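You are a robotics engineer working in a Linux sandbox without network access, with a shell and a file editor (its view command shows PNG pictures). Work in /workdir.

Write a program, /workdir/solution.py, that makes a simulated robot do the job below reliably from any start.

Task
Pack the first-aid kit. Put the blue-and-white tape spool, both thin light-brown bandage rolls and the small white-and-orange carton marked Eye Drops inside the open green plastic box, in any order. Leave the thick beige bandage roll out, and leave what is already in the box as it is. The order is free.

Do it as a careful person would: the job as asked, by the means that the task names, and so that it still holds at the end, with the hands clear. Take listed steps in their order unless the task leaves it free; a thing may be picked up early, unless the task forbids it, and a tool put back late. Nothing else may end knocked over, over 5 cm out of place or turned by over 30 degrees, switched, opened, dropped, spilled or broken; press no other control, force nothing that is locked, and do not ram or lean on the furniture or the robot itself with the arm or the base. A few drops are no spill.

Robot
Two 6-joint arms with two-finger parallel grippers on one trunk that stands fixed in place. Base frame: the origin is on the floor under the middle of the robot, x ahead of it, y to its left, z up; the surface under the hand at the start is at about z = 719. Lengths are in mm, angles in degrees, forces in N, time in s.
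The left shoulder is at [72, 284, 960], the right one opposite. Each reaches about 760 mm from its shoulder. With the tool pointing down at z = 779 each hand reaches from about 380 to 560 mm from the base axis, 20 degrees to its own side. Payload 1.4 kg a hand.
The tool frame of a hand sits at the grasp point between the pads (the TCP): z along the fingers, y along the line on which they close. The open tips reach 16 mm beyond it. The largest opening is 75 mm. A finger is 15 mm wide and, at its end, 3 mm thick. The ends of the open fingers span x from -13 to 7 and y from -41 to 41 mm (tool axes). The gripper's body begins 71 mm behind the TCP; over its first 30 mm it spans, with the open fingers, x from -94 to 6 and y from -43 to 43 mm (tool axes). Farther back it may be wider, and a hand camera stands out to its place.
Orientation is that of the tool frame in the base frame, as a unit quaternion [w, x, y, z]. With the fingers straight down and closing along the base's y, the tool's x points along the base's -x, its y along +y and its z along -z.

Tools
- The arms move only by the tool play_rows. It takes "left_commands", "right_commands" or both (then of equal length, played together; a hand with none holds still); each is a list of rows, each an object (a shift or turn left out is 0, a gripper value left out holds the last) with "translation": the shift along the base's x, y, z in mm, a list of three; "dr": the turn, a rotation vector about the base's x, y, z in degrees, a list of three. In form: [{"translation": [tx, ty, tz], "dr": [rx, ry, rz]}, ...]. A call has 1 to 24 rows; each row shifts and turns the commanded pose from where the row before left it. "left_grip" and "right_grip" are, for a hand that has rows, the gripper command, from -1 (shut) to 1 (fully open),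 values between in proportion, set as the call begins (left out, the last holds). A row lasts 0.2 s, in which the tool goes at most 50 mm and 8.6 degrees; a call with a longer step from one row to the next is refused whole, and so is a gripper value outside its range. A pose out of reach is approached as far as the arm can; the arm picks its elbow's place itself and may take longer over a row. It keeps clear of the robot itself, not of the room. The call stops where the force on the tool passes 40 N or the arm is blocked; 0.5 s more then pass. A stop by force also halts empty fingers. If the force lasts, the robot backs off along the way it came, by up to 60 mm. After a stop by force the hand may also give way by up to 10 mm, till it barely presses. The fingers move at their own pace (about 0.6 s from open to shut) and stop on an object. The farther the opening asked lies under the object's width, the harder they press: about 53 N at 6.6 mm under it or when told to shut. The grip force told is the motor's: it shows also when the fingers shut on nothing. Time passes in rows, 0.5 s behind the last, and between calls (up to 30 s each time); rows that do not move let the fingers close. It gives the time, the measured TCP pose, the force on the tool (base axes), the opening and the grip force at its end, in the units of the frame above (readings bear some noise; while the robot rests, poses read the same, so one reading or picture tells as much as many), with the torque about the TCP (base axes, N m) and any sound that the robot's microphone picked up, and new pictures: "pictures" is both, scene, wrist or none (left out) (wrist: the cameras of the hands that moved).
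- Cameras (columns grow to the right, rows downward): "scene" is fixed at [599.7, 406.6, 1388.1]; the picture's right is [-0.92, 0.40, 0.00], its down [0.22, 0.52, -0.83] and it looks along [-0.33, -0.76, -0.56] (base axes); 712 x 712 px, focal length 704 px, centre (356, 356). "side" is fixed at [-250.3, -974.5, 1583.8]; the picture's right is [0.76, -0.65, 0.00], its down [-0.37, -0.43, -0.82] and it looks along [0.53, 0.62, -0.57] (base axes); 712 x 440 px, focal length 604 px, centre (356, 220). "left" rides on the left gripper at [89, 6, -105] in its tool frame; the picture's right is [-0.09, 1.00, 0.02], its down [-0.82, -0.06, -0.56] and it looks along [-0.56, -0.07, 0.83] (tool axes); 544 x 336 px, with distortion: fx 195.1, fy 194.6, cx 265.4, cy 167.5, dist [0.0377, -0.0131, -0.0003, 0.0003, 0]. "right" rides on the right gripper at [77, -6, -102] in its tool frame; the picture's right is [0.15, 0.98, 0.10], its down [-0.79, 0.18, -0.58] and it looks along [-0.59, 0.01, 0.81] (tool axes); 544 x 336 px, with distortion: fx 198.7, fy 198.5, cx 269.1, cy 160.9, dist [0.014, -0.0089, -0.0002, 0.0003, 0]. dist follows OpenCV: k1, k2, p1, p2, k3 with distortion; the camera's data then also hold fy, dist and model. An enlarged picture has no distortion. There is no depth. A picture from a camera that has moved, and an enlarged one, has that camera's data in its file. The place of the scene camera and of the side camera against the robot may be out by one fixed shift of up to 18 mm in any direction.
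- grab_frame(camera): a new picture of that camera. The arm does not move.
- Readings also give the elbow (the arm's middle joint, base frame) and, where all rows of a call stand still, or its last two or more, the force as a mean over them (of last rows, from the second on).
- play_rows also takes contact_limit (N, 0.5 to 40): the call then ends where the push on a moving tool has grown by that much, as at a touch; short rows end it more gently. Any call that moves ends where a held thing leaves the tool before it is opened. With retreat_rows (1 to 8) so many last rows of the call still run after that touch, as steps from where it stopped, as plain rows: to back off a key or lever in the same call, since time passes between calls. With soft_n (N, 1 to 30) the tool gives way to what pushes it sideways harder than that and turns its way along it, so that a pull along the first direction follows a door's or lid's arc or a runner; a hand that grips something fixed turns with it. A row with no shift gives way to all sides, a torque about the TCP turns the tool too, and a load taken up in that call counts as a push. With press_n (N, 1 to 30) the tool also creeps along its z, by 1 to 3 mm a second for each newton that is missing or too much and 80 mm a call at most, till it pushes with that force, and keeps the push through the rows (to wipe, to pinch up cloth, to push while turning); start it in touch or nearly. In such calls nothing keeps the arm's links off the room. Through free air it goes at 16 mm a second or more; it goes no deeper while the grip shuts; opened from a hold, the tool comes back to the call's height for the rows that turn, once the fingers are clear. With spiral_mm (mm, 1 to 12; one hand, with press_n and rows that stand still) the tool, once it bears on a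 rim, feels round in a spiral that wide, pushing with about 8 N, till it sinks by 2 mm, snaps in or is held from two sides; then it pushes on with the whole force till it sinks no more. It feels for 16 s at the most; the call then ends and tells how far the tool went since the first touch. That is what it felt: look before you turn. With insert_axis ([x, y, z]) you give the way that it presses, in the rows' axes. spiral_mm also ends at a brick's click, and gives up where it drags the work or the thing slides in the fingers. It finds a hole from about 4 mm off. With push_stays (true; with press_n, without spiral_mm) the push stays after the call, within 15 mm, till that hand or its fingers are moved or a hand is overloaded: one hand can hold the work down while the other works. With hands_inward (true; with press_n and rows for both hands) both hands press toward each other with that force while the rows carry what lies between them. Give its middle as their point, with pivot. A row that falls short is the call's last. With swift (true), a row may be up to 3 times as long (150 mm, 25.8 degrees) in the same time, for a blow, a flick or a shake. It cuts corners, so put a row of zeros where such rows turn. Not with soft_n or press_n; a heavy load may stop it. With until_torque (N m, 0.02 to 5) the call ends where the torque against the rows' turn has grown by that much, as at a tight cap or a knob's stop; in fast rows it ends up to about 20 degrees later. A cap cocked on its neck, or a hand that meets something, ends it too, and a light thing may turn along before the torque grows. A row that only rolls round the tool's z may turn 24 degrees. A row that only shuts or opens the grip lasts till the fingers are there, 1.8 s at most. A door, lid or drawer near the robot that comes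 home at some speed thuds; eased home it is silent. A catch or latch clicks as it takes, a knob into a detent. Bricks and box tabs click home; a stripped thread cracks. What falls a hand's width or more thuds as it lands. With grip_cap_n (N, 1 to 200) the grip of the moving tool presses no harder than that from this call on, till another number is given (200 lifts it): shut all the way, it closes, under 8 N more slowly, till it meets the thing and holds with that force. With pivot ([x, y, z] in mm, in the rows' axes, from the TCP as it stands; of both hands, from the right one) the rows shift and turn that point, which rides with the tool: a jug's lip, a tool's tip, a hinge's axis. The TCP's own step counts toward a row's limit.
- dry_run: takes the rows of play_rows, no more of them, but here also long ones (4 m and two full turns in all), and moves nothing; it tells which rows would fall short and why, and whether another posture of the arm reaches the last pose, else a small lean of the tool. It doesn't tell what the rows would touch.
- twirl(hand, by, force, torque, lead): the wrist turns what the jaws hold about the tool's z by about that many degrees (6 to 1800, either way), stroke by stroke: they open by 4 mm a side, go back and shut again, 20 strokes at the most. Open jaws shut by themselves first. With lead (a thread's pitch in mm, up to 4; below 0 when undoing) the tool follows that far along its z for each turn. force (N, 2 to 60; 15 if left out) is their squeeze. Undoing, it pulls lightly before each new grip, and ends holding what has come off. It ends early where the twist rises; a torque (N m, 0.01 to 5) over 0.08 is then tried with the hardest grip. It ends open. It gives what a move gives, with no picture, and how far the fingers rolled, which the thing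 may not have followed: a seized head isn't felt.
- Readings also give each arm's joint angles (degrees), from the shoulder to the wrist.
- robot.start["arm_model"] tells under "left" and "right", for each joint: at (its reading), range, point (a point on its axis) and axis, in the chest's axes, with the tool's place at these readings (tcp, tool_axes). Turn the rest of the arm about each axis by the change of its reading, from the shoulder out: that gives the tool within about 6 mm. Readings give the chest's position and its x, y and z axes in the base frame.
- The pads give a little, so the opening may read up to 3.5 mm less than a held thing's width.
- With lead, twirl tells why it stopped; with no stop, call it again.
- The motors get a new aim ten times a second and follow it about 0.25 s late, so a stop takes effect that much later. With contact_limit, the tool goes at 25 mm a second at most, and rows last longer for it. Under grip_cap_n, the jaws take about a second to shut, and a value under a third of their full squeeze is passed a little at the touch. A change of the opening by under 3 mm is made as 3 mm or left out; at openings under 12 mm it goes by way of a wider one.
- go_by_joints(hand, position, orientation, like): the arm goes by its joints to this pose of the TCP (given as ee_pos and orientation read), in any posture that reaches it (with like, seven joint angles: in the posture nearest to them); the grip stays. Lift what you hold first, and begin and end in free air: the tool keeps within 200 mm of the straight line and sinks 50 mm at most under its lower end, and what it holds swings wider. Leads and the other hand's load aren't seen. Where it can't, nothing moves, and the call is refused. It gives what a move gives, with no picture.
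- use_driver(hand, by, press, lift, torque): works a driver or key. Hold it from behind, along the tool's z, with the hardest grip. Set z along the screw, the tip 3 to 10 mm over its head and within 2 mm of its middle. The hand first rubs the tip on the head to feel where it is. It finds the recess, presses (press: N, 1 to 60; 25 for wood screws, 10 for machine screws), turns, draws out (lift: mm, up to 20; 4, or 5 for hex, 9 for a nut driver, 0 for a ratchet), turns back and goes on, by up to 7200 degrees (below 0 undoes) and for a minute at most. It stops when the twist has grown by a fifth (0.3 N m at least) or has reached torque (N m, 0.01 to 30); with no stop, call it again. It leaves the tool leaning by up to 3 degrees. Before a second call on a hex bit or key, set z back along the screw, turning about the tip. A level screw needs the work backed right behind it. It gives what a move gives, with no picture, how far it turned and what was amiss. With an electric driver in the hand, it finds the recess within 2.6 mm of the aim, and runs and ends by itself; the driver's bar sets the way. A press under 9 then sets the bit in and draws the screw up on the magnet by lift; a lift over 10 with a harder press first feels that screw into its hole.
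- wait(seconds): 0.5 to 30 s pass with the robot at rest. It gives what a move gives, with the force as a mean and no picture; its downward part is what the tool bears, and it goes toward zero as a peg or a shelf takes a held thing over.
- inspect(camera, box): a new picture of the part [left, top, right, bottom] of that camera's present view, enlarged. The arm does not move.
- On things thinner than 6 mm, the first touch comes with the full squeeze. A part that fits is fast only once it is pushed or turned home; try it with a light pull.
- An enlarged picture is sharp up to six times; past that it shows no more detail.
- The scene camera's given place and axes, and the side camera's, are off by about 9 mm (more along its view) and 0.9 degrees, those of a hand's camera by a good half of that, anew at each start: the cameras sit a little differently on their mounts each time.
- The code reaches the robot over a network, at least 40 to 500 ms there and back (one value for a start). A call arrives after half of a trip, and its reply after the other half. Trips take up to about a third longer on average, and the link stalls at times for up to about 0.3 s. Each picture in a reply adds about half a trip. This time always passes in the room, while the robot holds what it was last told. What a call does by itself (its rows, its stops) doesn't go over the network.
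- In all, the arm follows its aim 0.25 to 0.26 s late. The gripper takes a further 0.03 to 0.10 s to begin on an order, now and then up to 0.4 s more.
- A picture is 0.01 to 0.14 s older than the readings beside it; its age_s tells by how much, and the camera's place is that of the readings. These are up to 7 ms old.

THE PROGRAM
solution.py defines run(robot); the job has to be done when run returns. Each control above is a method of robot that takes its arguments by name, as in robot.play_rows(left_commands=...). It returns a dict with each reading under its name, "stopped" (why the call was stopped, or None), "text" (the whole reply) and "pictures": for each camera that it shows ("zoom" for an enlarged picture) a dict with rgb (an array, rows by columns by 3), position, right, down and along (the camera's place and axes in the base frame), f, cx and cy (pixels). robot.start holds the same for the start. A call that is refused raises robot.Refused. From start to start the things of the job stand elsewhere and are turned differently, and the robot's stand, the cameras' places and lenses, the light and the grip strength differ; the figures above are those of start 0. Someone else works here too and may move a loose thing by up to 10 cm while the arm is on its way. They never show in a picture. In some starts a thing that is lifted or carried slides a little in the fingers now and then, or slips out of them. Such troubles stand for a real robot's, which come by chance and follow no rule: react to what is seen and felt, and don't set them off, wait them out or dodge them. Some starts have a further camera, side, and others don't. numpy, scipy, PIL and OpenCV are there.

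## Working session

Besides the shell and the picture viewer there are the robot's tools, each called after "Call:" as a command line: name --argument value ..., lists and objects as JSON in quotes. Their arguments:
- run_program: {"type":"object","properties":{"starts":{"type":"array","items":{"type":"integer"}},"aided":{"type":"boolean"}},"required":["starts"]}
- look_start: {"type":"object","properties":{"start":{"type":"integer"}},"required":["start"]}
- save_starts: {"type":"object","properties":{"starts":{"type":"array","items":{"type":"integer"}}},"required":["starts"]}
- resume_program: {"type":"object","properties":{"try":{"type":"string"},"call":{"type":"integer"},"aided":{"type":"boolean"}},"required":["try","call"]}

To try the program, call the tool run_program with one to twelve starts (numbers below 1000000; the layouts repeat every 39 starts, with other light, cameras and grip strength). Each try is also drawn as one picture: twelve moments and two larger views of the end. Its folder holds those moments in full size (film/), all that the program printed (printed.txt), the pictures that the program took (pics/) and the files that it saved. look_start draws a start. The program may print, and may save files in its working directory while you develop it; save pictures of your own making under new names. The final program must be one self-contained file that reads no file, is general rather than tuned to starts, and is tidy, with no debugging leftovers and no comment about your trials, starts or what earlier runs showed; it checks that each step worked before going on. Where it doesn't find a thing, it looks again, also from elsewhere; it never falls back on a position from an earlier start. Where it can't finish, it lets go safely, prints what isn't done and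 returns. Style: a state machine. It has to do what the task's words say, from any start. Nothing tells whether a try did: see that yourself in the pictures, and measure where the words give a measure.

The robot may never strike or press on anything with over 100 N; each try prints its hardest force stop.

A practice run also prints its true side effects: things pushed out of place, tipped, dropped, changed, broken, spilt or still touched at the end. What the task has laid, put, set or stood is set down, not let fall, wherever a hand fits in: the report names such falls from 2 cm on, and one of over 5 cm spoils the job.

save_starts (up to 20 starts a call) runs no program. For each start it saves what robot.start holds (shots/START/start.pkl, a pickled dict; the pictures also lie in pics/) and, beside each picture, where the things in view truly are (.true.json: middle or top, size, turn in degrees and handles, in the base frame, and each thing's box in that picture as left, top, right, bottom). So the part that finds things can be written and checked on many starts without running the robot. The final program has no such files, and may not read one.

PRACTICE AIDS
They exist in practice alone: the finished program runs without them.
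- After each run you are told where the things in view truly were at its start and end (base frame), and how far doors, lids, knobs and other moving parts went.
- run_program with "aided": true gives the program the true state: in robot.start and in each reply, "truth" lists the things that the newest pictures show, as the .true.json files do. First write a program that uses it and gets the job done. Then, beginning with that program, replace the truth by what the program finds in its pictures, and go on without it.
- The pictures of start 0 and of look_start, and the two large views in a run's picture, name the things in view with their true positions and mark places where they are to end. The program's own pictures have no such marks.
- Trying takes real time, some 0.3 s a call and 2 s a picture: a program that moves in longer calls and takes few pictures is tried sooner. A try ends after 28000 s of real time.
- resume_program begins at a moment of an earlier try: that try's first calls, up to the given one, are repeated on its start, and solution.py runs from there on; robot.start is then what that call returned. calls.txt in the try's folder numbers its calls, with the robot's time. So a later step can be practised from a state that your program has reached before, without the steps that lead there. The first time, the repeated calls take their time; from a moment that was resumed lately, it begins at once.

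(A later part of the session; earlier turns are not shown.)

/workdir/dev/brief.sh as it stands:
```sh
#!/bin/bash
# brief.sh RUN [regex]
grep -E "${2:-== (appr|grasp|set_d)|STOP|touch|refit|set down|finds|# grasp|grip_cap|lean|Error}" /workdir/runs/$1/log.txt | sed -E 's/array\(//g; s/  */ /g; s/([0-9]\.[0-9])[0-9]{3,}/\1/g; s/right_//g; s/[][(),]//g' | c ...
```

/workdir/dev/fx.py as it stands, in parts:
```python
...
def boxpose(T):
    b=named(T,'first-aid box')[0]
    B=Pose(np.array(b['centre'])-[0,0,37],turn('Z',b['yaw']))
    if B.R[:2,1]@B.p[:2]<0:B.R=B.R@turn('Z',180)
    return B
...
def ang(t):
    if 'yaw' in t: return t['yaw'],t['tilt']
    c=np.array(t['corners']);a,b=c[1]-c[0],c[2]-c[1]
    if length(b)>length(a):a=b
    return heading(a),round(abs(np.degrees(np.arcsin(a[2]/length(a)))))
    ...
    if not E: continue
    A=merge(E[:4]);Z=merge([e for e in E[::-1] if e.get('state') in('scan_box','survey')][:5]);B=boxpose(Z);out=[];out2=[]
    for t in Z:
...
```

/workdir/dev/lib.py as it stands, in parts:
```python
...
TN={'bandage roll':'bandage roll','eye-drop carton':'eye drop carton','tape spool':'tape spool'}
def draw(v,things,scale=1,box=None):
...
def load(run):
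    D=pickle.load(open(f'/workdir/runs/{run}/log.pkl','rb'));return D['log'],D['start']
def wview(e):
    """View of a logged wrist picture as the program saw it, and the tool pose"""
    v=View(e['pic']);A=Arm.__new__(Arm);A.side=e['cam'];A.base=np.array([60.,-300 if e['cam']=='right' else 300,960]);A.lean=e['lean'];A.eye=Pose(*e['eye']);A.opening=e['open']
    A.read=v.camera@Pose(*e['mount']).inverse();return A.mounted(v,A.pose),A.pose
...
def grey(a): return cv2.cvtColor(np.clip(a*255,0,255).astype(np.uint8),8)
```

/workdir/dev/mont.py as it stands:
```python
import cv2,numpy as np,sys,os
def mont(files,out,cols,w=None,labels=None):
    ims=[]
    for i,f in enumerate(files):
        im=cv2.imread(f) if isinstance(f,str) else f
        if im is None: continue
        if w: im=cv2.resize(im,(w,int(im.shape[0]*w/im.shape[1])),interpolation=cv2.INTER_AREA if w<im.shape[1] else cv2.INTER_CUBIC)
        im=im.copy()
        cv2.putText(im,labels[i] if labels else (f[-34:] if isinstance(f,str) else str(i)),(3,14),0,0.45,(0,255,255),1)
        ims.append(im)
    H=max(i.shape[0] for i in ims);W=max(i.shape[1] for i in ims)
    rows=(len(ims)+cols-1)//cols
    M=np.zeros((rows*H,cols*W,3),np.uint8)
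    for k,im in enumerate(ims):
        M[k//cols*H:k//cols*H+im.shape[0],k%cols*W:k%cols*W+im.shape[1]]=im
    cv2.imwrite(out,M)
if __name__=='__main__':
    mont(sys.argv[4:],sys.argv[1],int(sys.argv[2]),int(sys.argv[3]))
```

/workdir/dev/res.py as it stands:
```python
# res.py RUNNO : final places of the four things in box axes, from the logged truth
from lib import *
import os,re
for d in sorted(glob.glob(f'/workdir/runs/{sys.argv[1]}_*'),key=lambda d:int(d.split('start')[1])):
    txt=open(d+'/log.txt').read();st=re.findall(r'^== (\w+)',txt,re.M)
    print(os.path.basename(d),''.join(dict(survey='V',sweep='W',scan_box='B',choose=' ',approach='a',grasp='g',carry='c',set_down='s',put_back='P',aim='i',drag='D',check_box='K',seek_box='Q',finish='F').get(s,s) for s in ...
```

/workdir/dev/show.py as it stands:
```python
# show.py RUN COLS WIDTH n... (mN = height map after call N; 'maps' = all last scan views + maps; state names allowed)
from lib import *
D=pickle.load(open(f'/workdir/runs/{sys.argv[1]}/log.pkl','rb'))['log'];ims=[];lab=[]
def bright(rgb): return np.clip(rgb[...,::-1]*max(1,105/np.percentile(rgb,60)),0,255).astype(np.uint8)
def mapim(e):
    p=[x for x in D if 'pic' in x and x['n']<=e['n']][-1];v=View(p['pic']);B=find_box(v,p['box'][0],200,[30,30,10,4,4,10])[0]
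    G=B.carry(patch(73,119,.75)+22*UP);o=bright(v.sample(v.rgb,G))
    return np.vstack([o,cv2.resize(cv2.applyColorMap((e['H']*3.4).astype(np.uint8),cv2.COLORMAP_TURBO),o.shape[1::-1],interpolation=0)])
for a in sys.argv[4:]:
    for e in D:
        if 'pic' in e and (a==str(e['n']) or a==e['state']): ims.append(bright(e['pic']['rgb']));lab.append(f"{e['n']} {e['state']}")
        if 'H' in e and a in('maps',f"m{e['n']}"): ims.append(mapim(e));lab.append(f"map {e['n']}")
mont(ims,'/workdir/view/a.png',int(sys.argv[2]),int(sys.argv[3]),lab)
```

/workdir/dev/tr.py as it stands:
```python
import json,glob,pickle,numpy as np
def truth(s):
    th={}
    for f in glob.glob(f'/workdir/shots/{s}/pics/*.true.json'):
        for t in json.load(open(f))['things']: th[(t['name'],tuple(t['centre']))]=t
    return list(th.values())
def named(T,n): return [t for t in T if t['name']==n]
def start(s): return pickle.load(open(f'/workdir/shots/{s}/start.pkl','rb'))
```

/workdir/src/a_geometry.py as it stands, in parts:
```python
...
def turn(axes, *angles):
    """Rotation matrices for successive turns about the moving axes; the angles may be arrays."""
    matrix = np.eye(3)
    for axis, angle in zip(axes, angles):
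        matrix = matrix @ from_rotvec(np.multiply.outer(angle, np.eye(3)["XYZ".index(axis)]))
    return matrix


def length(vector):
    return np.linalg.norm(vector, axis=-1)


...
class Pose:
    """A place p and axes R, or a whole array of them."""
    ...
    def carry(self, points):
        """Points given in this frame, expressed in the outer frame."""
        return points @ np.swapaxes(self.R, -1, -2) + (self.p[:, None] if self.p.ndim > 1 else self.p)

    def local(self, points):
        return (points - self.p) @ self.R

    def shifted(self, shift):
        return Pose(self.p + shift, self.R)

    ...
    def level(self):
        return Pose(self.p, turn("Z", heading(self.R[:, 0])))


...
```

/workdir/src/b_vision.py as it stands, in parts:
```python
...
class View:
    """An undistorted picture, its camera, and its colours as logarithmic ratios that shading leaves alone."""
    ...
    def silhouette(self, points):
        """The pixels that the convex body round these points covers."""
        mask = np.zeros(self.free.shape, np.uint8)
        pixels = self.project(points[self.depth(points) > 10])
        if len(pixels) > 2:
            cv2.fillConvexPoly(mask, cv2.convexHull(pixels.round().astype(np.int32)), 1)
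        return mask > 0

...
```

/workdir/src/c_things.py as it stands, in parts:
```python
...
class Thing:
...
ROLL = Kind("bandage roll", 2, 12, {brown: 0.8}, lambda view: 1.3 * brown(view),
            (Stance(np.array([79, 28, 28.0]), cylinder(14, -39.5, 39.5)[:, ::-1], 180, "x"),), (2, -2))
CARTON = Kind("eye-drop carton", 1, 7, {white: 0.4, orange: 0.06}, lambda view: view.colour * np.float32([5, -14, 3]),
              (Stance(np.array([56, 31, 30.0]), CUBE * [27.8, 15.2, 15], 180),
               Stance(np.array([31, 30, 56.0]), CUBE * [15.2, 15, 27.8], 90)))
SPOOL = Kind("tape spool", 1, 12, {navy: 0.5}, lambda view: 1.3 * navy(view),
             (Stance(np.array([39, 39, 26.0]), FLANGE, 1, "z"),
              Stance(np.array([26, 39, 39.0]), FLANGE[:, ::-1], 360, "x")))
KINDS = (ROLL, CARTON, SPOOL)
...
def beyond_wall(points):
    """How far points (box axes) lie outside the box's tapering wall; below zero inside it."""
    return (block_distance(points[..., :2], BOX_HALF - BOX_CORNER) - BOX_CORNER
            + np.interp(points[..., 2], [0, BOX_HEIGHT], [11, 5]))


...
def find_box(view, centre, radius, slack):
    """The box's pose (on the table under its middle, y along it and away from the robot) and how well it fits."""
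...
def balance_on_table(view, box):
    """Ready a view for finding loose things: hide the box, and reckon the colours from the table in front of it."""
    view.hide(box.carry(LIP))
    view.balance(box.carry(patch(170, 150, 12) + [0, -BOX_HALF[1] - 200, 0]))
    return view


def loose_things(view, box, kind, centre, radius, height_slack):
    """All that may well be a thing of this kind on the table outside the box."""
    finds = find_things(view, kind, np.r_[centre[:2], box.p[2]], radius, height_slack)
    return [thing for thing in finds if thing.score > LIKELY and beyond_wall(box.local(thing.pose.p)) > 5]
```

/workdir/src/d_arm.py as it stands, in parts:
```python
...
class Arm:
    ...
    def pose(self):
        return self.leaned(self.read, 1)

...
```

Call:
run_program --starts '[15,54,16,18,41,43,52]' --aided true

```text
start 15: the program ran to its end; ended at 506 s after 247 calls; force stops 0; side effects: none; picture: runs/014_start15/film.png
truly, at the start (base frame, mm): tape spool middle [741.0, -122.0, 733.0], turned -131.0 degrees; first-aid box middle [659.0, -261.0, 757.0], turned -128.0 degrees; bandage roll middle [572.0, -31.0, 732.0]; bandage roll middle [530.0, -130.0, 731.0]; eye drop carton middle [447.0, -57.0, 735.0], turned 51.0 degrees; tablet strip middle [506.0, -306.0, 733.0], turned -154.0 degrees; plaster pack middle [502.0, -296.0, 725.0], turned -154.0 degrees; tube cap middle [538.0, -385.0, 730.0], turned -32.0 degrees; antiseptic bottle middle [595.0, -211.0, 735.0], turned -38.0 degrees; ointment tube middle [558.0, -352.0, 725.0], turned -32.0 degrees; medicine spoon middle [603.0, -284.0, 726.0], turned -126.0 degrees; bottle cap middle [621.0, -177.0, 735.0], turned -38.0 degrees; crepe bandage middle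 [605.0, -376.0, 741.0]; vitamin strip middle [633.0, -258.0, 726.0], turned -127.0 degrees; cut tablet strip middle [638.0, -208.0, 725.0], turned -128.0 degrees; short tablet strip middle [646.0, -178.0, 738.0], turned 52.0 degrees
truly, at the end (base frame, mm): tape spool middle [587.0, -214.0, 760.0], turned -177.0 degrees; first-aid box middle [660.0, -261.0, 757.0], turned -128.0 degrees; bandage roll middle [633.0, -265.0, 741.0]; bandage roll middle [708.0, -310.0, 738.0]; eye drop carton middle [671.0, -232.0, 768.0], turned -27.0 degrees; tablet strip middle [506.0, -306.0, 733.0], turned -154.0 degrees; plaster pack middle [502.0, -296.0, 725.0], turned -154.0 degrees; tube cap middle [538.0, -385.0, 730.0], turned -32.0 degrees; antiseptic bottle middle [595.0, -208.0, 735.0], turned -37.0 degrees; ointment tube middle [558.0, -352.0, 725.0], turned -32.0 degrees; medicine spoon middle [603.0, -283.0, 726.0], turned -127.0 degrees; bottle cap middle [621.0, -174.0, 735.0], turned -37.0 degrees; crepe bandage middle [605.0, -376.0, 741.0]; vitamin strip middle [637.0, -255.0, 726.0], turned -129.0 degrees; cut tablet strip middle [641.0, -205.0, 725.0], turned -128.0 degrees; short tablet strip middle [648.0, -177.0, 738.0], turned 53.0 degrees

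start 54: the program ran to its end; ended at 518 s after 270 calls; force stops 0; side effects: none; picture: runs/014_start54/film.png
truly, at the start (base frame, mm): tape spool middle [741.0, -122.0, 733.0], turned -131.0 degrees; first-aid box middle [659.0, -262.0, 757.0], turned -128.0 degrees; bandage roll middle [572.0, -31.0, 732.0]; bandage roll middle [530.0, -130.0, 731.0]; eye drop carton middle [447.0, -57.0, 735.0], turned 51.0 degrees; tablet strip middle [506.0, -306.0, 733.0], turned -154.0 degrees; plaster pack middle [502.0, -296.0, 725.0], turned -154.0 degrees; tube cap middle [537.0, -385.0, 730.0], turned -32.0 degrees; ointment tube middle [558.0, -352.0, 725.0], turned -32.0 degrees; antiseptic bottle middle [595.0, -211.0, 735.0], turned -38.0 degrees; medicine spoon middle [603.0, -284.0, 726.0], turned -126.0 degrees; crepe bandage middle [605.0, -376.0, 741.0]; bottle cap middle [621.0, -177.0, 735.0], turned -38.0 degrees; vitamin strip middle [633.0, -258.0, 726.0], turned -127.0 degrees; cut tablet strip middle [638.0, -208.0, 725.0], turned -128.0 degrees; short tablet strip middle [646.0, -178.0, 738.0], turned 52.0 degrees
truly, at the end (base frame, mm): tape spool middle [616.0, -241.0, 748.0], turned -123.0 degrees; first-aid box middle [659.0, -261.0, 757.0], turned -128.0 degrees; bandage roll middle [622.0, -281.0, 736.0]; bandage roll middle [712.0, -321.0, 738.0]; eye drop carton middle [685.0, -239.0, 768.0], turned -28.0 degrees; tablet strip middle [506.0, -306.0, 733.0], turned -154.0 degrees; plaster pack middle [502.0, -296.0, 725.0], turned -154.0 degrees; tube cap middle [537.0, -385.0, 730.0], turned -32.0 degrees; ointment tube middle [558.0, -352.0, 725.0], turned -32.0 degrees; antiseptic bottle middle [594.0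, -210.0, 735.0], turned -37.0 degrees; crepe bandage middle [605.0, -376.0, 741.0]; bottle cap middle [620.0, -176.0, 735.0], turned -37.0 degrees; vitamin strip middle [637.0, -257.0, 726.0], turned -124.0 degrees; short tablet strip middle [646.0, -178.0, 738.0], turned 52.0 degrees; cut tablet strip middle [639.0, -207.0, 725.0], turned -127.0 degrees

start 16: the program ran to its end; ended at 366 s after 188 calls; force stops 0; side effects: none; picture: runs/014_start16/film.png
truly, at the start (base frame, mm): tape spool middle [691.0, -239.0, 727.0], turned 116.0 degrees; first-aid box middle [600.0, -354.0, 751.0], turned -134.0 degrees; bandage roll middle [540.0, -115.0, 726.0]; bandage roll middle [487.0, -208.0, 726.0]; eye drop carton middle [512.0, -51.0, 729.0], turned -76.0 degrees; tablet strip middle [447.0, -376.0, 727.0], turned -131.0 degrees; plaster pack middle [440.0, -369.0, 719.0], turned -132.0 degrees; antiseptic bottle middle [542.0, -296.0, 729.0], turned -44.0 degrees; bottle cap middle [573.0, -266.0, 729.0], turned -44.0 degrees; ointment tube middle [490.0, -432.0, 720.0], turned -39.0 degrees; tube cap middle [465.0, -463.0, 725.0], turned -39.0 degrees; medicine spoon middle [542.0, -370.0, 720.0], turned -133.0 degrees; short tablet strip middle [597.0, -270.0, 733.0], turned 45.0 degrees; cut tablet strip middle [586.0, -298.0, 719.0], turned -134.0 degrees; vitamin strip middle [575.0, -348.0, 720.0], turned -134.0 degrees; tablet strip middle [601.0, -191.0, 716.0], turned -41.0 degrees
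truly, at the end (base frame, mm): tape spool middle [531.0, -295.0, 754.0], turned 114.0 degrees; first-aid box middle [600.0, -353.0, 751.0], turned -135.0 degrees; bandage roll middle [568.0, -357.0, 735.0]; bandage roll middle [641.0, -407.0, 733.0]; eye drop carton middle [626.0, -345.0, 762.0], turned 139.0 degrees; tablet strip middle [447.0, -376.0, 727.0], turned -131.0 degrees; plaster pack middle [440.0, -369.0, 719.0], turned -132.0 degrees; antiseptic bottle middle [542.0, -295.0, 729.0], turned -45.0 degrees; bottle cap middle [572.0, -264.0, 729.0], turned -45.0 degrees; ointment tube middle [490.0, -432.0, 720.0], turned -39.0 degrees; tube cap middle [465.0, -463.0, 725.0], turned -39.0 degrees; medicine spoon middle [542.0, -369.0, 720.0], turned -133.0 degrees; short tablet strip middle [597.0, -269.0, 733.0], turned 45.0 degrees; cut tablet strip middle [585.0, -297.0, 719.0], turned -134.0 degrees; vitamin strip middle [578.0, -347.0, 720.0], turned -134.0 degrees; tablet strip middle [601.0, -191.0, 716.0], turned -41.0 degrees

start 18: the program ran to its end; ended at 372 s after 195 calls; force stops 0; side effects: none; picture: runs/014_start18/film.png
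truly, at the start (base frame, mm): tape spool middle [705.0, -299.0, 743.0], turned -45.0 degrees; first-aid box middle [617.0, -440.0, 767.0], turned -138.0 degrees; bandage roll middle [570.0, -198.0, 742.0]; bandage roll middle [512.0, -288.0, 742.0]; eye drop carton middle [474.0, -119.0, 745.0], turned -110.0 degrees; tablet strip middle [462.0, -462.0, 743.0], turned -132.0 degrees; plaster pack middle [455.0, -454.0, 735.0], turned -132.0 degrees; antiseptic bottle middle [562.0, -379.0, 745.0], turned -48.0 degrees; ointment tube middle [502.0, -512.0, 736.0], turned -42.0 degrees; tube cap middle [476.0, -541.0, 741.0], turned -42.0 degrees; medicine spoon middle [558.0, -453.0, 736.0], turned -136.0 degrees; short tablet strip middle [618.0, -356.0, 749.0], turned 42.0 degrees; vitamin strip middle [592.0, -433.0, 736.0], turned -137.0 degrees; cut tablet strip middle [605.0, -384.0, 735.0], turned -138.0 degrees; crepe bandage middle [544.0, -544.0, 752.0]; empty foil wrapper middle [596.0, -463.0, 739.0], its own corners [[579.0, -435.0, 739.0], [563.0, -462.0, 739.0], [613.0, -492.0, 738.0], [629.0, -465.0, 738.0]], 100% lying open
truly, at the end (base frame, mm): tape spool middle [559.0, -382.0, 771.0], turned -64.0 degrees; first-aid box middle [618.0, -438.0, 767.0], turned -138.0 degrees; bandage roll middle [647.0, -502.0, 750.0]; bandage roll middle [597.0, -438.0, 751.0]; eye drop carton middle [652.0, -430.0, 778.0], turned 144.0 degrees; tablet strip middle [462.0, -462.0, 743.0], turned -132.0 degrees; plaster pack middle [455.0, -454.0, 735.0], turned -132.0 degrees; antiseptic bottle middle [563.0, -377.0, 745.0], turned -47.0 degrees; ointment tube middle [502.0, -512.0, 736.0], turned -42.0 degrees; tube cap middle [476.0, -541.0, 741.0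], turned -42.0 degrees; medicine spoon middle [559.0, -452.0, 736.0], turned -136.0 degrees; short tablet strip middle [620.0, -354.0, 749.0], turned 42.0 degrees; vitamin strip middle [595.0, -431.0, 736.0], turned -137.0 degrees; crepe bandage middle [544.0, -544.0, 752.0]; empty foil wrapper middle [601.0, -463.0, 739.0], its own corners [[584.0, -435.0, 739.0], [568.0, -461.0, 739.0], [618.0, -491.0, 736.0], [634.0, -464.0, 737.0]], 100% lying open; tablet strip middle [627.0, -278.0, 732.0], turned -44.0 degrees
truly, parts that move: left bench drawer slides from 0 (shut) to 330 (open) mm: 0 at the start, 0 to 0 on the way, 0 at the end

start 41: the program ran to its end; ended at 507 s after 242 calls; force stops 0; side effects: none; picture: runs/014_start41/film.png
truly, at the start (base frame, mm): tape spool middle [340.0, 92.0, 741.0], turned 174.0 degrees; first-aid box middle [478.0, 13.0, 765.0], turned -38.0 degrees; bandage roll middle [247.0, -74.0, 740.0]; bandage roll middle [346.0, -117.0, 739.0]; eye drop carton middle [236.0, -338.0, 743.0], turned 17.0 degrees; tablet strip middle [316.0, -5.0, 730.0], turned 56.0 degrees; short tablet strip middle [395.0, 0.0, 747.0], turned 142.0 degrees; cotton wool wad middle [389.0, 35.0, 736.0]; bottle cap middle [393.0, -25.0, 743.0], turned 52.0 degrees; cut tablet strip middle [424.0, -8.0, 733.0], turned -38.0 degrees; antiseptic bottle middle [427.0, -51.0, 743.0], turned 52.0 degrees; antiseptic bottle middle [470.0, 58.0, 746.0], turned -37.0 degrees; cotton bud pouch middle [416.0, 139.0, 735.0]; vitamin strip middle [475.0, -13.0, 734.0], turned -37.0 degrees; plaster pack middle [513.0, -148.0, 733.0], turned -63.0 degrees; tablet strip middle [523.0, -143.0, 741.0], turned -62.0 degrees
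truly, at the end (base frame, mm): tape spool middle [428.0, -48.0, 768.0], turned 153.0 degrees; first-aid box middle [471.0, 17.0, 765.0], turned -38.0 degrees; bandage roll middle [497.0, -14.0, 747.0]; bandage roll middle [531.0, 54.0, 747.0]; eye drop carton middle [437.0, 29.0, 776.0], turned -39.0 degrees; antiseptic bottle middle [421.0, -47.0, 743.0], turned 52.0 degrees; cotton bud pouch middle [416.0, 139.0, 735.0]; bottle cap middle [387.0, -21.0, 743.0], turned 52.0 degrees; plaster pack middle [513.0, -148.0, 733.0], turned -63.0 degrees; tablet strip middle [523.0, -143.0, 741.0], turned -62.0 degrees; tablet strip middle [316.0, -5.0, 730.0], turned 56.0 degrees; short tablet strip middle [388.0, 4.0, 746.0], turned 143.0 degrees; foil tablet strip middle [476.0, 197.0, 731.0], turned -40.0 degrees; cut tablet strip middle [418.0, -5.0, 733.0], turned -38.0 degrees; cotton wool wad middle [386.0, 36.0, 736.0]; medicine spoon middle [494.0, -40.0, 734.0], turned -36.0 degrees

start 43: the program ran to its end; ended at 453 s after 226 calls; force stops 0; side effects: none; picture: runs/014_start43/film.png
truly, at the start (base frame, mm): tape spool middle [706.0, -231.0, 729.0], turned 30.0 degrees; first-aid box middle [643.0, -351.0, 753.0], turned -130.0 degrees; bandage roll middle [563.0, -118.0, 729.0]; bandage roll middle [517.0, -216.0, 728.0]; eye drop carton middle [463.0, -67.0, 731.0], turned -25.0 degrees; tablet strip middle [495.0, -389.0, 730.0], turned -129.0 degrees; plaster pack middle [487.0, -382.0, 722.0], turned -130.0 degrees; antiseptic bottle middle [580.0, -299.0, 732.0], turned -39.0 degrees; tube cap middle [517.0, -471.0, 727.0], turned -34.0 degrees; ointment tube middle [539.0, -438.0, 722.0], turned -34.0 degrees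; medicine spoon middle [586.0, -372.0, 723.0], turned -128.0 degrees; vitamin strip middle [617.0, -347.0, 722.0], turned -129.0 degrees; crepe bandage middle [585.0, -464.0, 738.0]; short tablet strip middle [632.0, -267.0, 735.0], turned 50.0 degrees; cut tablet strip middle [624.0, -297.0, 722.0], turned -129.0 degrees; empty foil wrapper middle [625.0, -377.0, 726.0], its own corners [[605.0, -352.0, 725.0], [593.0, -380.0, 726.0], [646.0, -403.0, 725.0], [658.0, -374.0, 725.0]], 100% lying open
truly, at the end (base frame, mm): tape spool middle [577.0, -306.0, 757.0], turned -57.0 degrees; first-aid box middle [646.0, -346.0, 753.0], turned -130.0 degrees; bandage roll middle [682.0, -403.0, 737.0]; bandage roll middle [635.0, -352.0, 737.0]; eye drop carton middle [673.0, -331.0, 765.0], turned -28.0 degrees; tablet strip middle [495.0, -389.0, 730.0], turned -129.0 degrees; plaster pack middle [487.0, -382.0, 722.0], turned -130.0 degrees; antiseptic bottle middle [584.0, -294.0, 732.0], turned -40.0 degrees; tube cap middle [517.0, -471.0, 727.0], turned -34.0 degrees; ointment tube middle [539.0, -438.0, 722.0], turned -34.0 degrees; medicine spoon middle [589.0, -367.0, 723.0], turned -128.0 degrees; crepe bandage middle [585.0, -464.0, 738.0]; vitamin strip middle [620.0, -343.0, 722.0], turned -129.0 degrees; cut tablet strip middle [627.0, -292.0, 722.0], turned -130.0 degrees; short tablet strip middle [637.0, -262.0, 735.0], turned 51.0 degrees; empty foil wrapper middle [629.0, -374.0, 726.0], its own corners [[609.0, -348.0, 725.0], [597.0, -376.0, 726.0], [649.0, -400.0, 725.0], [662.0, -371.0, 725.0]], 100% lying open

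start 52: the program ran to its end; ended at 383 s after 185 calls; force stops 0; side effects: none; picture: runs/014_start52/film.png
truly, at the start (base frame, mm): tape spool middle [706.0, -255.0, 734.0], turned 135.0 degrees; first-aid box middle [640.0, -372.0, 758.0], turned -135.0 degrees; bandage roll middle [581.0, -133.0, 734.0]; bandage roll middle [527.0, -226.0, 733.0]; eye drop carton middle [357.0, -7.0, 736.0], turned 172.0 degrees; plaster pack middle [480.0, -387.0, 727.0], turned -149.0 degrees; tablet strip middle [485.0, -397.0, 735.0], turned -149.0 degrees; tube cap middle [504.0, -480.0, 732.0], turned -39.0 degrees; antiseptic bottle middle [582.0, -314.0, 737.0], turned -45.0 degrees; ointment tube middle [529.0, -449.0, 727.0], turned -39.0 degrees; medicine spoon middle [581.0, -388.0, 728.0], turned -133.0 degrees; bottle cap middle [612.0, -283.0, 737.0], turned -45.0 degrees; crepe bandage middle [572.0, -479.0, 743.0]; vitamin strip middle [614.0, -366.0, 727.0], turned -134.0 degrees
truly, at the end (base frame, mm): tape spool middle [595.0, -356.0, 743.0], turned 124.0 degrees; first-aid box middle [639.0, -372.0, 758.0], turned -135.0 degrees; bandage roll middle [581.0, -133.0, 734.0]; bandage roll middle [679.0, -428.0, 740.0]; eye drop carton middle [663.0, -356.0, 770.0], turned 146.0 degrees; plaster pack middle [480.0, -387.0, 727.0], turned -149.0 degrees; tablet strip middle [485.0, -397.0, 735.0], turned -149.0 degrees; tube cap middle [504.0, -480.0, 732.0], turned -39.0 degrees; antiseptic bottle middle [581.0, -312.0, 737.0], turned -44.0 degrees; ointment tube middle [529.0, -449.0, 727.0], turned -39.0 degrees; medicine spoon middle [581.0, -388.0, 728.0], turned -133.0 degrees; crepe bandage middle [572.0,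 -479.0, 743.0]; vitamin strip middle [615.0, -366.0, 727.0], turned -134.0 degrees; short tablet strip middle [635.0, -287.0, 740.0], turned 44.0 degrees
Not packed: 1 x bandage roll
```

```bash
cd /workdir/dev && python res.py 014; python fx.py 014 | cut -c1-110; python pe.py -q 014
```

```text
014_start15 VKB aigcsB aigcsB aigcsB aaiD aiD aiD aigcsB V F 
014_start16 VKB aigcsB aigcsB aaigcsB aigcsB V F 
014_start18 VKB aigcsB V aigcsB aigcsB aigcsB V F 
014_start41 VKB aaiaigcsB a V aia a W aigcsB ai aigcsB aigcsB V F 
014_start43 VKB aigcsB aigcsB aigcsB aiD aiD aaigcsB V F 
014_start52 VKB a aigcsB V a W aigcsB aigcsB V a W a a V F 
014_start54 VKB aigcsB aigcsB aigcsB aiD aiD aiaiD aigcKcsB V F 
014_start15 band(20,-19,21)y99t2 band(9,68,18)y89t1 eye (-30,-9,48)y101t3 tape(-159,-22,13)y177t0 OUT! tape(8,
014_start16 band(25,-20,21)y111t1 band(9,67,19)y130t0 eye (-24,13,48)y94t4 tape(-145,-16,13)y71t0 OUT! tape(8,
014_start18 band(16,-14,21)y100t0 band(21,67,20)y130t2 eye (-31,17,48)y102t4 tape(-158,-45,13)y93t0 OUT! tape(
014_start41 band(-120,-210,12)y178t1 OUT! band(25,66,19)y60t6 band(40,-8,19)y108t1 eye (-16,-14,48)y1t4 eye (-
014_start43 band(12,-5,21)y104t1 band(21,64,21)y127t2 eye (-29,11,49)y102t5 tape(-127,-28,13)y160t0 OUT! tape(
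014_start52 band(-128,-210,13)y178t2 OUT! band(11,68,19)y92t1 eye (-28,6,49)y101t5 tape(20,-42,22)y79t0 | shor
014_start54 band(15,79,18)y158t2 band(39,-17,16)y100t1 eye (-33,7,48)y100t2 tape(-160,-21,13)y177t0 OUT! tape(
b 13 median [ 1.0 -0.8 -2.0  4.7 -0.2  3.2] mad [ 6.4  2.2  4.3  2.0  0.5  5.3]
e 7 median [-0.3 -0.9 -2.0  4.0 -0.2  4.1] mad [ 5.5  1.8  1.5  3.0  0.7  3.8]
t 7 median [-2.2 -1.4 -2.0  4.8 -0.2 -0.2] mad [ 4.4  6.9  1.5  2.2  0.5  3.4]
```

```bash
cd /workdir/dev && sed -i "s/in('scan_box','survey')\]\[:5\])/in('scan_box','survey')][:4])/" fx.py; ./brief.sh 014_start52 '== (appr|sweep)|finds|leads|check' 200 | head -24;echo; ./brief.sh 014_start41 '== (appr|sweep|aim)|finds|leads|refine|STOP|reach' 200 | head -32; python show.py 014_start52 4 400 approach sweep; python - <<'E'
import cv2
a=cv2.imread('/workdir/view/a.png');cv2.imwrite('/workdir/view/a.png',a[:742])
E
```

```text
 # leads 'band' 0.73  581.7 -149.7 731.9 'band' 0.6  524.8 -250.7 731.9 'eye-' 0.87 351.4 -33.1 733.1 'tape' 1.04  704.6 -276.2 731.2
== check_box 
 # check 0.92  2.1 17.1 6.8  0.3 -0.4 -0.7
== approach bandage roll
 # finds 'b' 0.52  586.6 -121.6 735.1 45.0
== approach bandage roll
 # finds 'b' 0.61  530.5 -223.7 737.1 44.0 'b' 0.37  587.3 -125.7 737.6 43.0
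 # leads 'band' 0.5  580.7 -130.8 737.3 'eye-' 0.84 350.7 -14.2 738.3 'tape' 1.07  703.8 -257.2 736.5
== approach bandage roll
 # finds 'b' 0.55  585.2 -121.1 735.2 45.0
== sweep bandage roll
== approach eye-drop carton
 # finds 'e' 0.9 353.6 -2.1 739.8 172.0
== approach tape spool
 # finds 't' 0.89  708.2 -254.8 736.3 -1.0
 # leads 'band' 0.5  580.6 -131.4 737.3
== approach bandage roll
 # finds 'b' 0.51  581.3 -125.4 739.2 44.0
== sweep bandage roll
== approach bandage roll
 # finds 'b' 0.52  582.9 -123.2 737.2 43.0
== approach bandage roll
 # finds 
 # leads 'band' 0.53  581.1 -131.2 737.3

 # leads 'band' 0.64  337.4 -105.9 733.7 'band' 0.6 227.9 -57.8 733.7 'band' 0.36 602.9 -5.7 733.6 'eye-' 0.83  223.0 -327.5 734.8 'tape' 0.9 329.2 111.0 732.9 'tape' 0.36  489.7 -133.4 732.6
 9 r t=27.3 n=7 p=432.3 71.8 911.8 lag= -5.4 -13.5 2.5 F=-4.6 -8.5 -0.5 o=75.1 g=0.0 right hand out of reach approached as far as the arm can: row 4 row 4: the arm would meet the other arm; short by 6
== approach bandage roll
 # finds 'b' 0.8  352.5 -116.7 743.8 141.0
== approach bandage roll
 # finds 'b' 0.78  353.7 -114.2 743.8 142.0
== aim bandage roll
 # refine 0.4  1.4 -2.1 -0.8  0.0 0.5 -0.2
== approach bandage roll
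 # finds 'b' 0.75  355.8 -115.6 741.3 142.0
== aim bandage roll
 # refine 0.38  1.0 -1.7 -0.7 0.0 0.2 0.3
 63 r t=124.8 n=7 p=436.3 75.2 910.6 lag= -9.4 -16.9 3.7 F=-3.1 -4.9 -0.3 o=74.7 g=0.1 right hand out of reach approached as far as the arm can: row 4 row 4: the arm would meet the other arm; short by
== approach bandage roll
 # finds 'b' 0.53 238.6 -74.7 746.2 139.0
 # leads 'band' 0.63 229.3 -73.3 745.5 'band' 0.37 602.2 -21.0 745.3 'eye-' 0.84  222.4 -342.8 746.5 'eye-' 0.48 385.1 159.4 746.3 'tape' 0.91 328.5 95.6 744.6 'tape' 0.36  489.4 -148.1 744.4
== approach bandage roll
 # finds 'b' 0.55 236.9 -74.8 745.8 141.0
== aim bandage roll
 # refine 0.32  1.8 -1.9 -1.6 -0.0 -0.1 0.3
== approach bandage roll
 # finds 'b' 0.51 236.3 -76.2 747.4 141.0
== approach bandage roll
 # finds 'b' 0.51 588.0 -64.6 745.5 137.0 'b' 0.37 617.2 -26.8 745.6 138.0
== sweep bandage roll
== approach eye-drop carton
 # finds 'e' 0.84  227.1 -342.9 745.8 17.0
== aim eye-drop carton
 # refine 0.78  1.9 0.4 -0.4  0.0 -0.4 0.6
 134 r t=270.6 n=7 p=429.0 67.7 914.4 lag=-2.1 -9.4 -0.1 F=-3.8 -7.2 -0.2 o=75.1 g=0.0 right hand out of reach approached as far as the arm can: row 3 row 3: the arm would meet the other arm; short by
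 138 r t=287.5 n=14 p=442.7 76.5 906.4 lag= 3.4 -117.6 23.6 F=-4.2 -9.8 -1.7 o=75.1 g=0.1 right hand out of reach approached as far as the arm can: row 10 row 10: the arm would meet the other arm; sho
== approach tape spool
```

View /workdir/view/a.png

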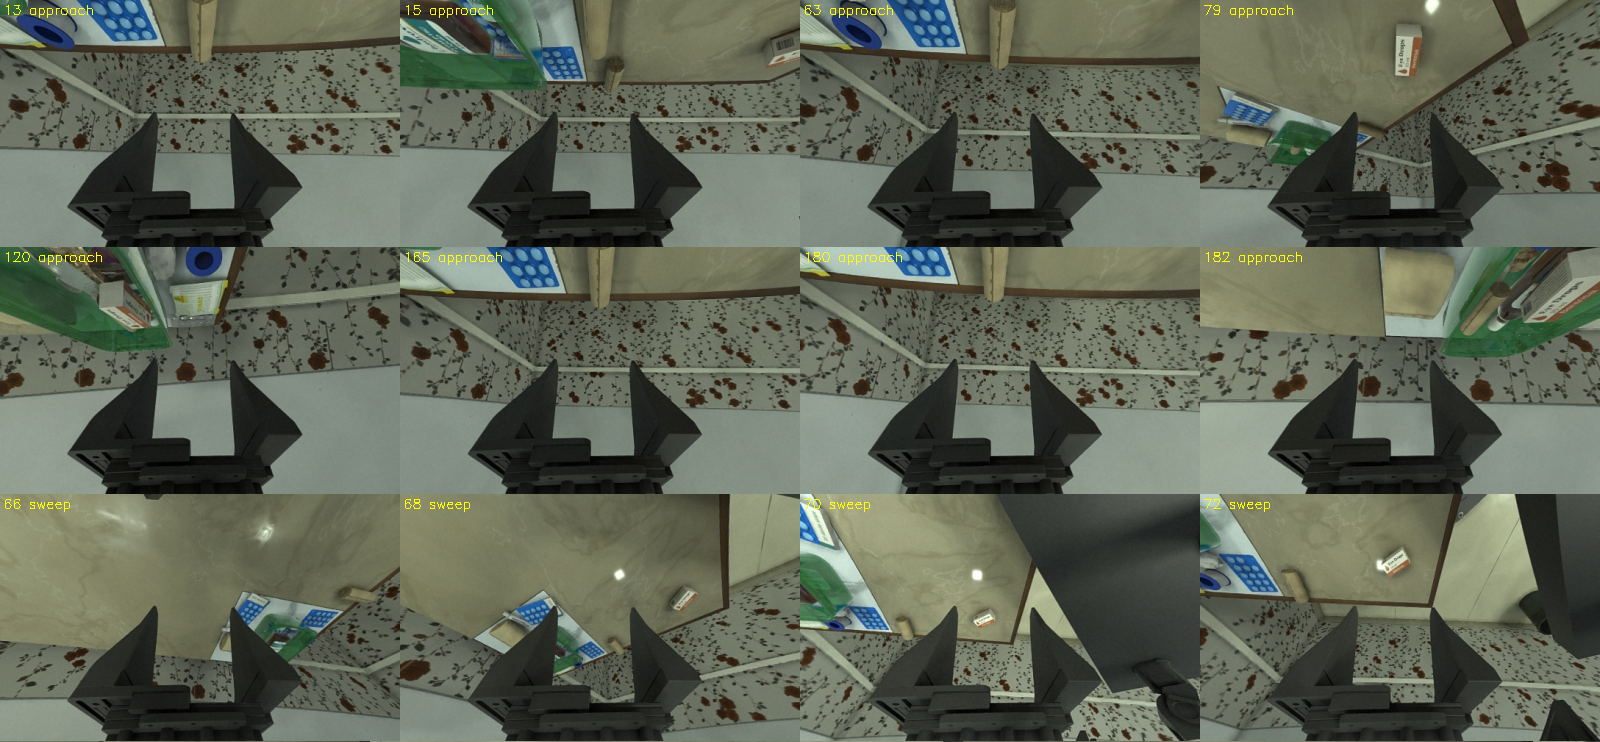

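```bash
cd /workdir/dev && cat > ds.py <<'E'
# data set of pictures with the true things: (tag, view, box, [true things], table z)
from lib import *
from fx import *
import os
def true_things(T):
    return [Thing(k,k.stances[0],Pose(np.array(t['centre'],float),turn('Z',ang(t)[0]))) for k in KINDS for t in named(T,TN[k.name])]
def hand(states=('approach',),runs='01[1-9]'):
    for d in sorted(glob.glob(f'../runs/{runs}_*')):
        D,S=load(d[8:])
        for e in D:
            if e.get('cam')=='right' and e['state'] in states and e.get('truth'):
                v,tool=wview(e);B=Pose(*e['box']);balance_on_table(v,B)
                yield f"{d[8:11]}/{d[17:]}/{e['n']}",v,B,[t for t in true_things(e['truth']) if beyond_wall(B.local(t.pose.p))>5],e
def fixed(cams=('scene','side')):
    for s in list(range(20))+list(range(39,59)):
        S=start(s)
        for c in cams:
            v=View(S['pictures'][c]);B0=boxpose(truth(s));b,_=find_box(v,B0.p,100,[30,30,1,1,1,10]);b=b.level();balance_on_table(v,b)
            T=true_things(truth(s))
            for t in T:t.pose=t.pose.shifted(b.p-B0.p)
            yield f'{s}/{c}',v,b,T,None
E
cat > e41.py <<'E'
from ds import *
from collections import defaultdict
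A=defaultdict(list)
for tag,v,B,T,e in hand(('aim',),'01[2-9]'):
    if e['kind']!='bandage roll':continue
    P=Pose(*e['thing']);m=v.silhouette(P.carry(ROLL.stances[0].marked*.8))&(v.free>0);o=v.silhouette(P.carry(ROLL.stances[0].marked*[1,2.2,1]))&~v.silhouette(P.carry(ROLL.stances[0].marked*1.2))&(v.free>0)
    A[tag.split('/')[1]].append(np.r_[np.median(v.colour[m],0),np.median(v.colour[o],0),v.colour[o].std(0)[:2]]*100)
for k,a in A.items(): print(k,*[x.round().astype(int) for x in a[:1]+a[-1:]])
print(named(truth(0),'crepe bandage'))
E
python e41.py
```

```text
10 [  3  11 -25   0   0 -25   4   4] [  2  11 -13  -1   0 -23   4   8]
15 [  4  12 -19   0   0 -16   5   9] [  3  12 -25   0  -1 -20   3   3]
40 [  3  10 -17   0   0 -31   4   3] [  3  11   1  -1   0 -23   4   7]
46 [  3  10 -10   0   1 -17   5   9] [  3   9  -7   0  -1 -24   6   4]
12 [  5  13 -23   0   1 -17   6  11] [  5  11 -18   0  -1 -20   4   3]
14 [  4  12 -13  -1   0 -27   5   7] [  4  11 -26   0  -1 -20   4   3]
17 [  4  10 -22  -1   0 -19   5   5] [  4  11 -16  -1   0 -26   4   7]
19 [  5   8 -22   0  -1 -28   4   3] [  5   9 -16   1   0 -22   3   5]
2 [  6  12 -44   1   1 -23   5   8] [  4   8 -11   0   0  -6   3   3]
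8 [  4  13 -11   0   1 -19   5   8] [  2  11   0  -1  -1 -24   6   3]
9 [  6  13 -38   0   1 -37  10  13] [  5  10 -20   0  -1 -29   5   3]
16 [  4  12  -7   0   0 -25   5   6] [  5  12  -6   0   0 -20   6   2]
18 [  4   8  -9   0  -1 -17   5   3] [  4   9  -6   0   0 -21   5   5]
41 [  4  14 -49   1   4 -29   5   9] [  2   6 -18   0   0 -15   5   7]
43 [  4   9  -6   0  -1 -14   4   4] [  4  10  -3   0   0 -22   3   7]
52 [  5   9 -14   0   1 -23   8  12] [  5   9 -14   0   1 -23   8  12]
54 [  3  13  -6   0   1 -21   6  11] [  3  12  -7   0  -1 -21   5   4]
[{'name': 'crepe bandage', 'centre': [471.0, -541.0, 741.0], 'corners': [[523.0, -548.0, 743.0], [476.0, -493.0, 744.0], [421.0, -538.0, 743.0], [468.0, -594.0, 742.0]], 'top_z': 764.0, 'box': [21, 183, 76, 222]}]
```

```bash
cd /workdir/dev && cat > e42.py <<'E'
# scores of true and false finds in approach pictures
from ds import *
K={'b':ROLL,'e':CARTON,'t':SPOOL}[sys.argv[1]];tp=[];fp=[]
for tag,v,B,T,e in hand(('approach',)):
    if e['kind']!=K.name:continue
    F=loose_things(v,B,K,e['thing'][0],140,4);T=[t for t in T if t.kind is K]
    for t in T:
        if length((t.pose.p-e['thing'][0])[:2])<45:
            f=[f for f in F if length((f.pose.p-t.pose.p)[:2])<30][:1];tp.append((f[0].score if f else 0,tag,f and np.round(f[0].dbg,2).tolist(),v,f))
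    for f in F:
        if all(length((f.pose.p-t.pose.p)[:2])>50 for t in T): fp.append((f.score,tag,np.round(f.dbg,2).tolist(),v,[f]))
tp.sort(key=lambda x:x[0]);fp.sort(key=lambda x:-x[0])
print(len(tp),'true, quantiles',np.percentile([x[0] for x in tp],[10,25,50])*100,[(round(float(x[0]),2),*x[1:3]) for x in tp[:14]]);print('false',[(round(float(x[0]),2),*x[1:3]) for x in fp[:6]])
pick=[];seen=set()
for x in tp:
    if x[1].split('/')[1] not in seen and len(pick)<4: pick.append(x);seen.add(x[1].split('/')[1])
pick+=fp[:2]
mont([np.vstack([draw(x[3],x[4])[:150,70:470],grey(list(K.colours)[0](x[3]))[:150,70:470]]) for x in pick],'/workdir/view/a.png',3,None,[x[1] for x in pick])
E
time python e42.py b
```

```text
70 true, quantiles [ 58.4  72.8  76.8] [(0.51, '014/41/78', [0.72, 0.3, 1.0]), (0.51, '014/52/165', [0.6, 0.55, 0.89]), (0.52, '014/52/13', [0.63, 0.52, 0.9]), (0.52, '014/52/180', [0.57, 0.6, 0.89]), (0.53, '014/41/68', [0.73, 0.33, 1.0]), (0.54, '014/52/63', [0.69, 0.49, 0.92]), (0.55, '014/41/72', [0.76, 0.35, 1.0]), (0.59, '014/52/15', [0.64, 0.6, 0.94]), (0.64, '014/41/195', [0.64, 0.67, 0.97]), (0.65, '013/17/13', [0.68, 0.62, 1.0]), (0.65, '012/40/9', [0.69, 0.62, 1.0]), (0.71, '013/14/60', [0.73, 0.69, 1.0]), (0.71, '012/15/56', [0.82, 0.6, 1.0]), (0.71, '014/18/13', [0.77, 0.65, 1.0])]
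false [(0.51, '014/41/80', [0.52, 0.57, 0.93]), (0.49, '012/15/110', [0.65, 0.6, 0.78]), (0.46, '012/15/269', [0.55, 0.55, 0.84]), (0.45, '012/15/330', [0.57, 0.57, 0.79]), (0.44, '012/15/107', [0.49, 0.56, 0.84]), (0.44, '012/15/254', [0.56, 0.6, 0.76])]
real	0m13.242s
user	0m12.748s
sys	0m0.683s
```

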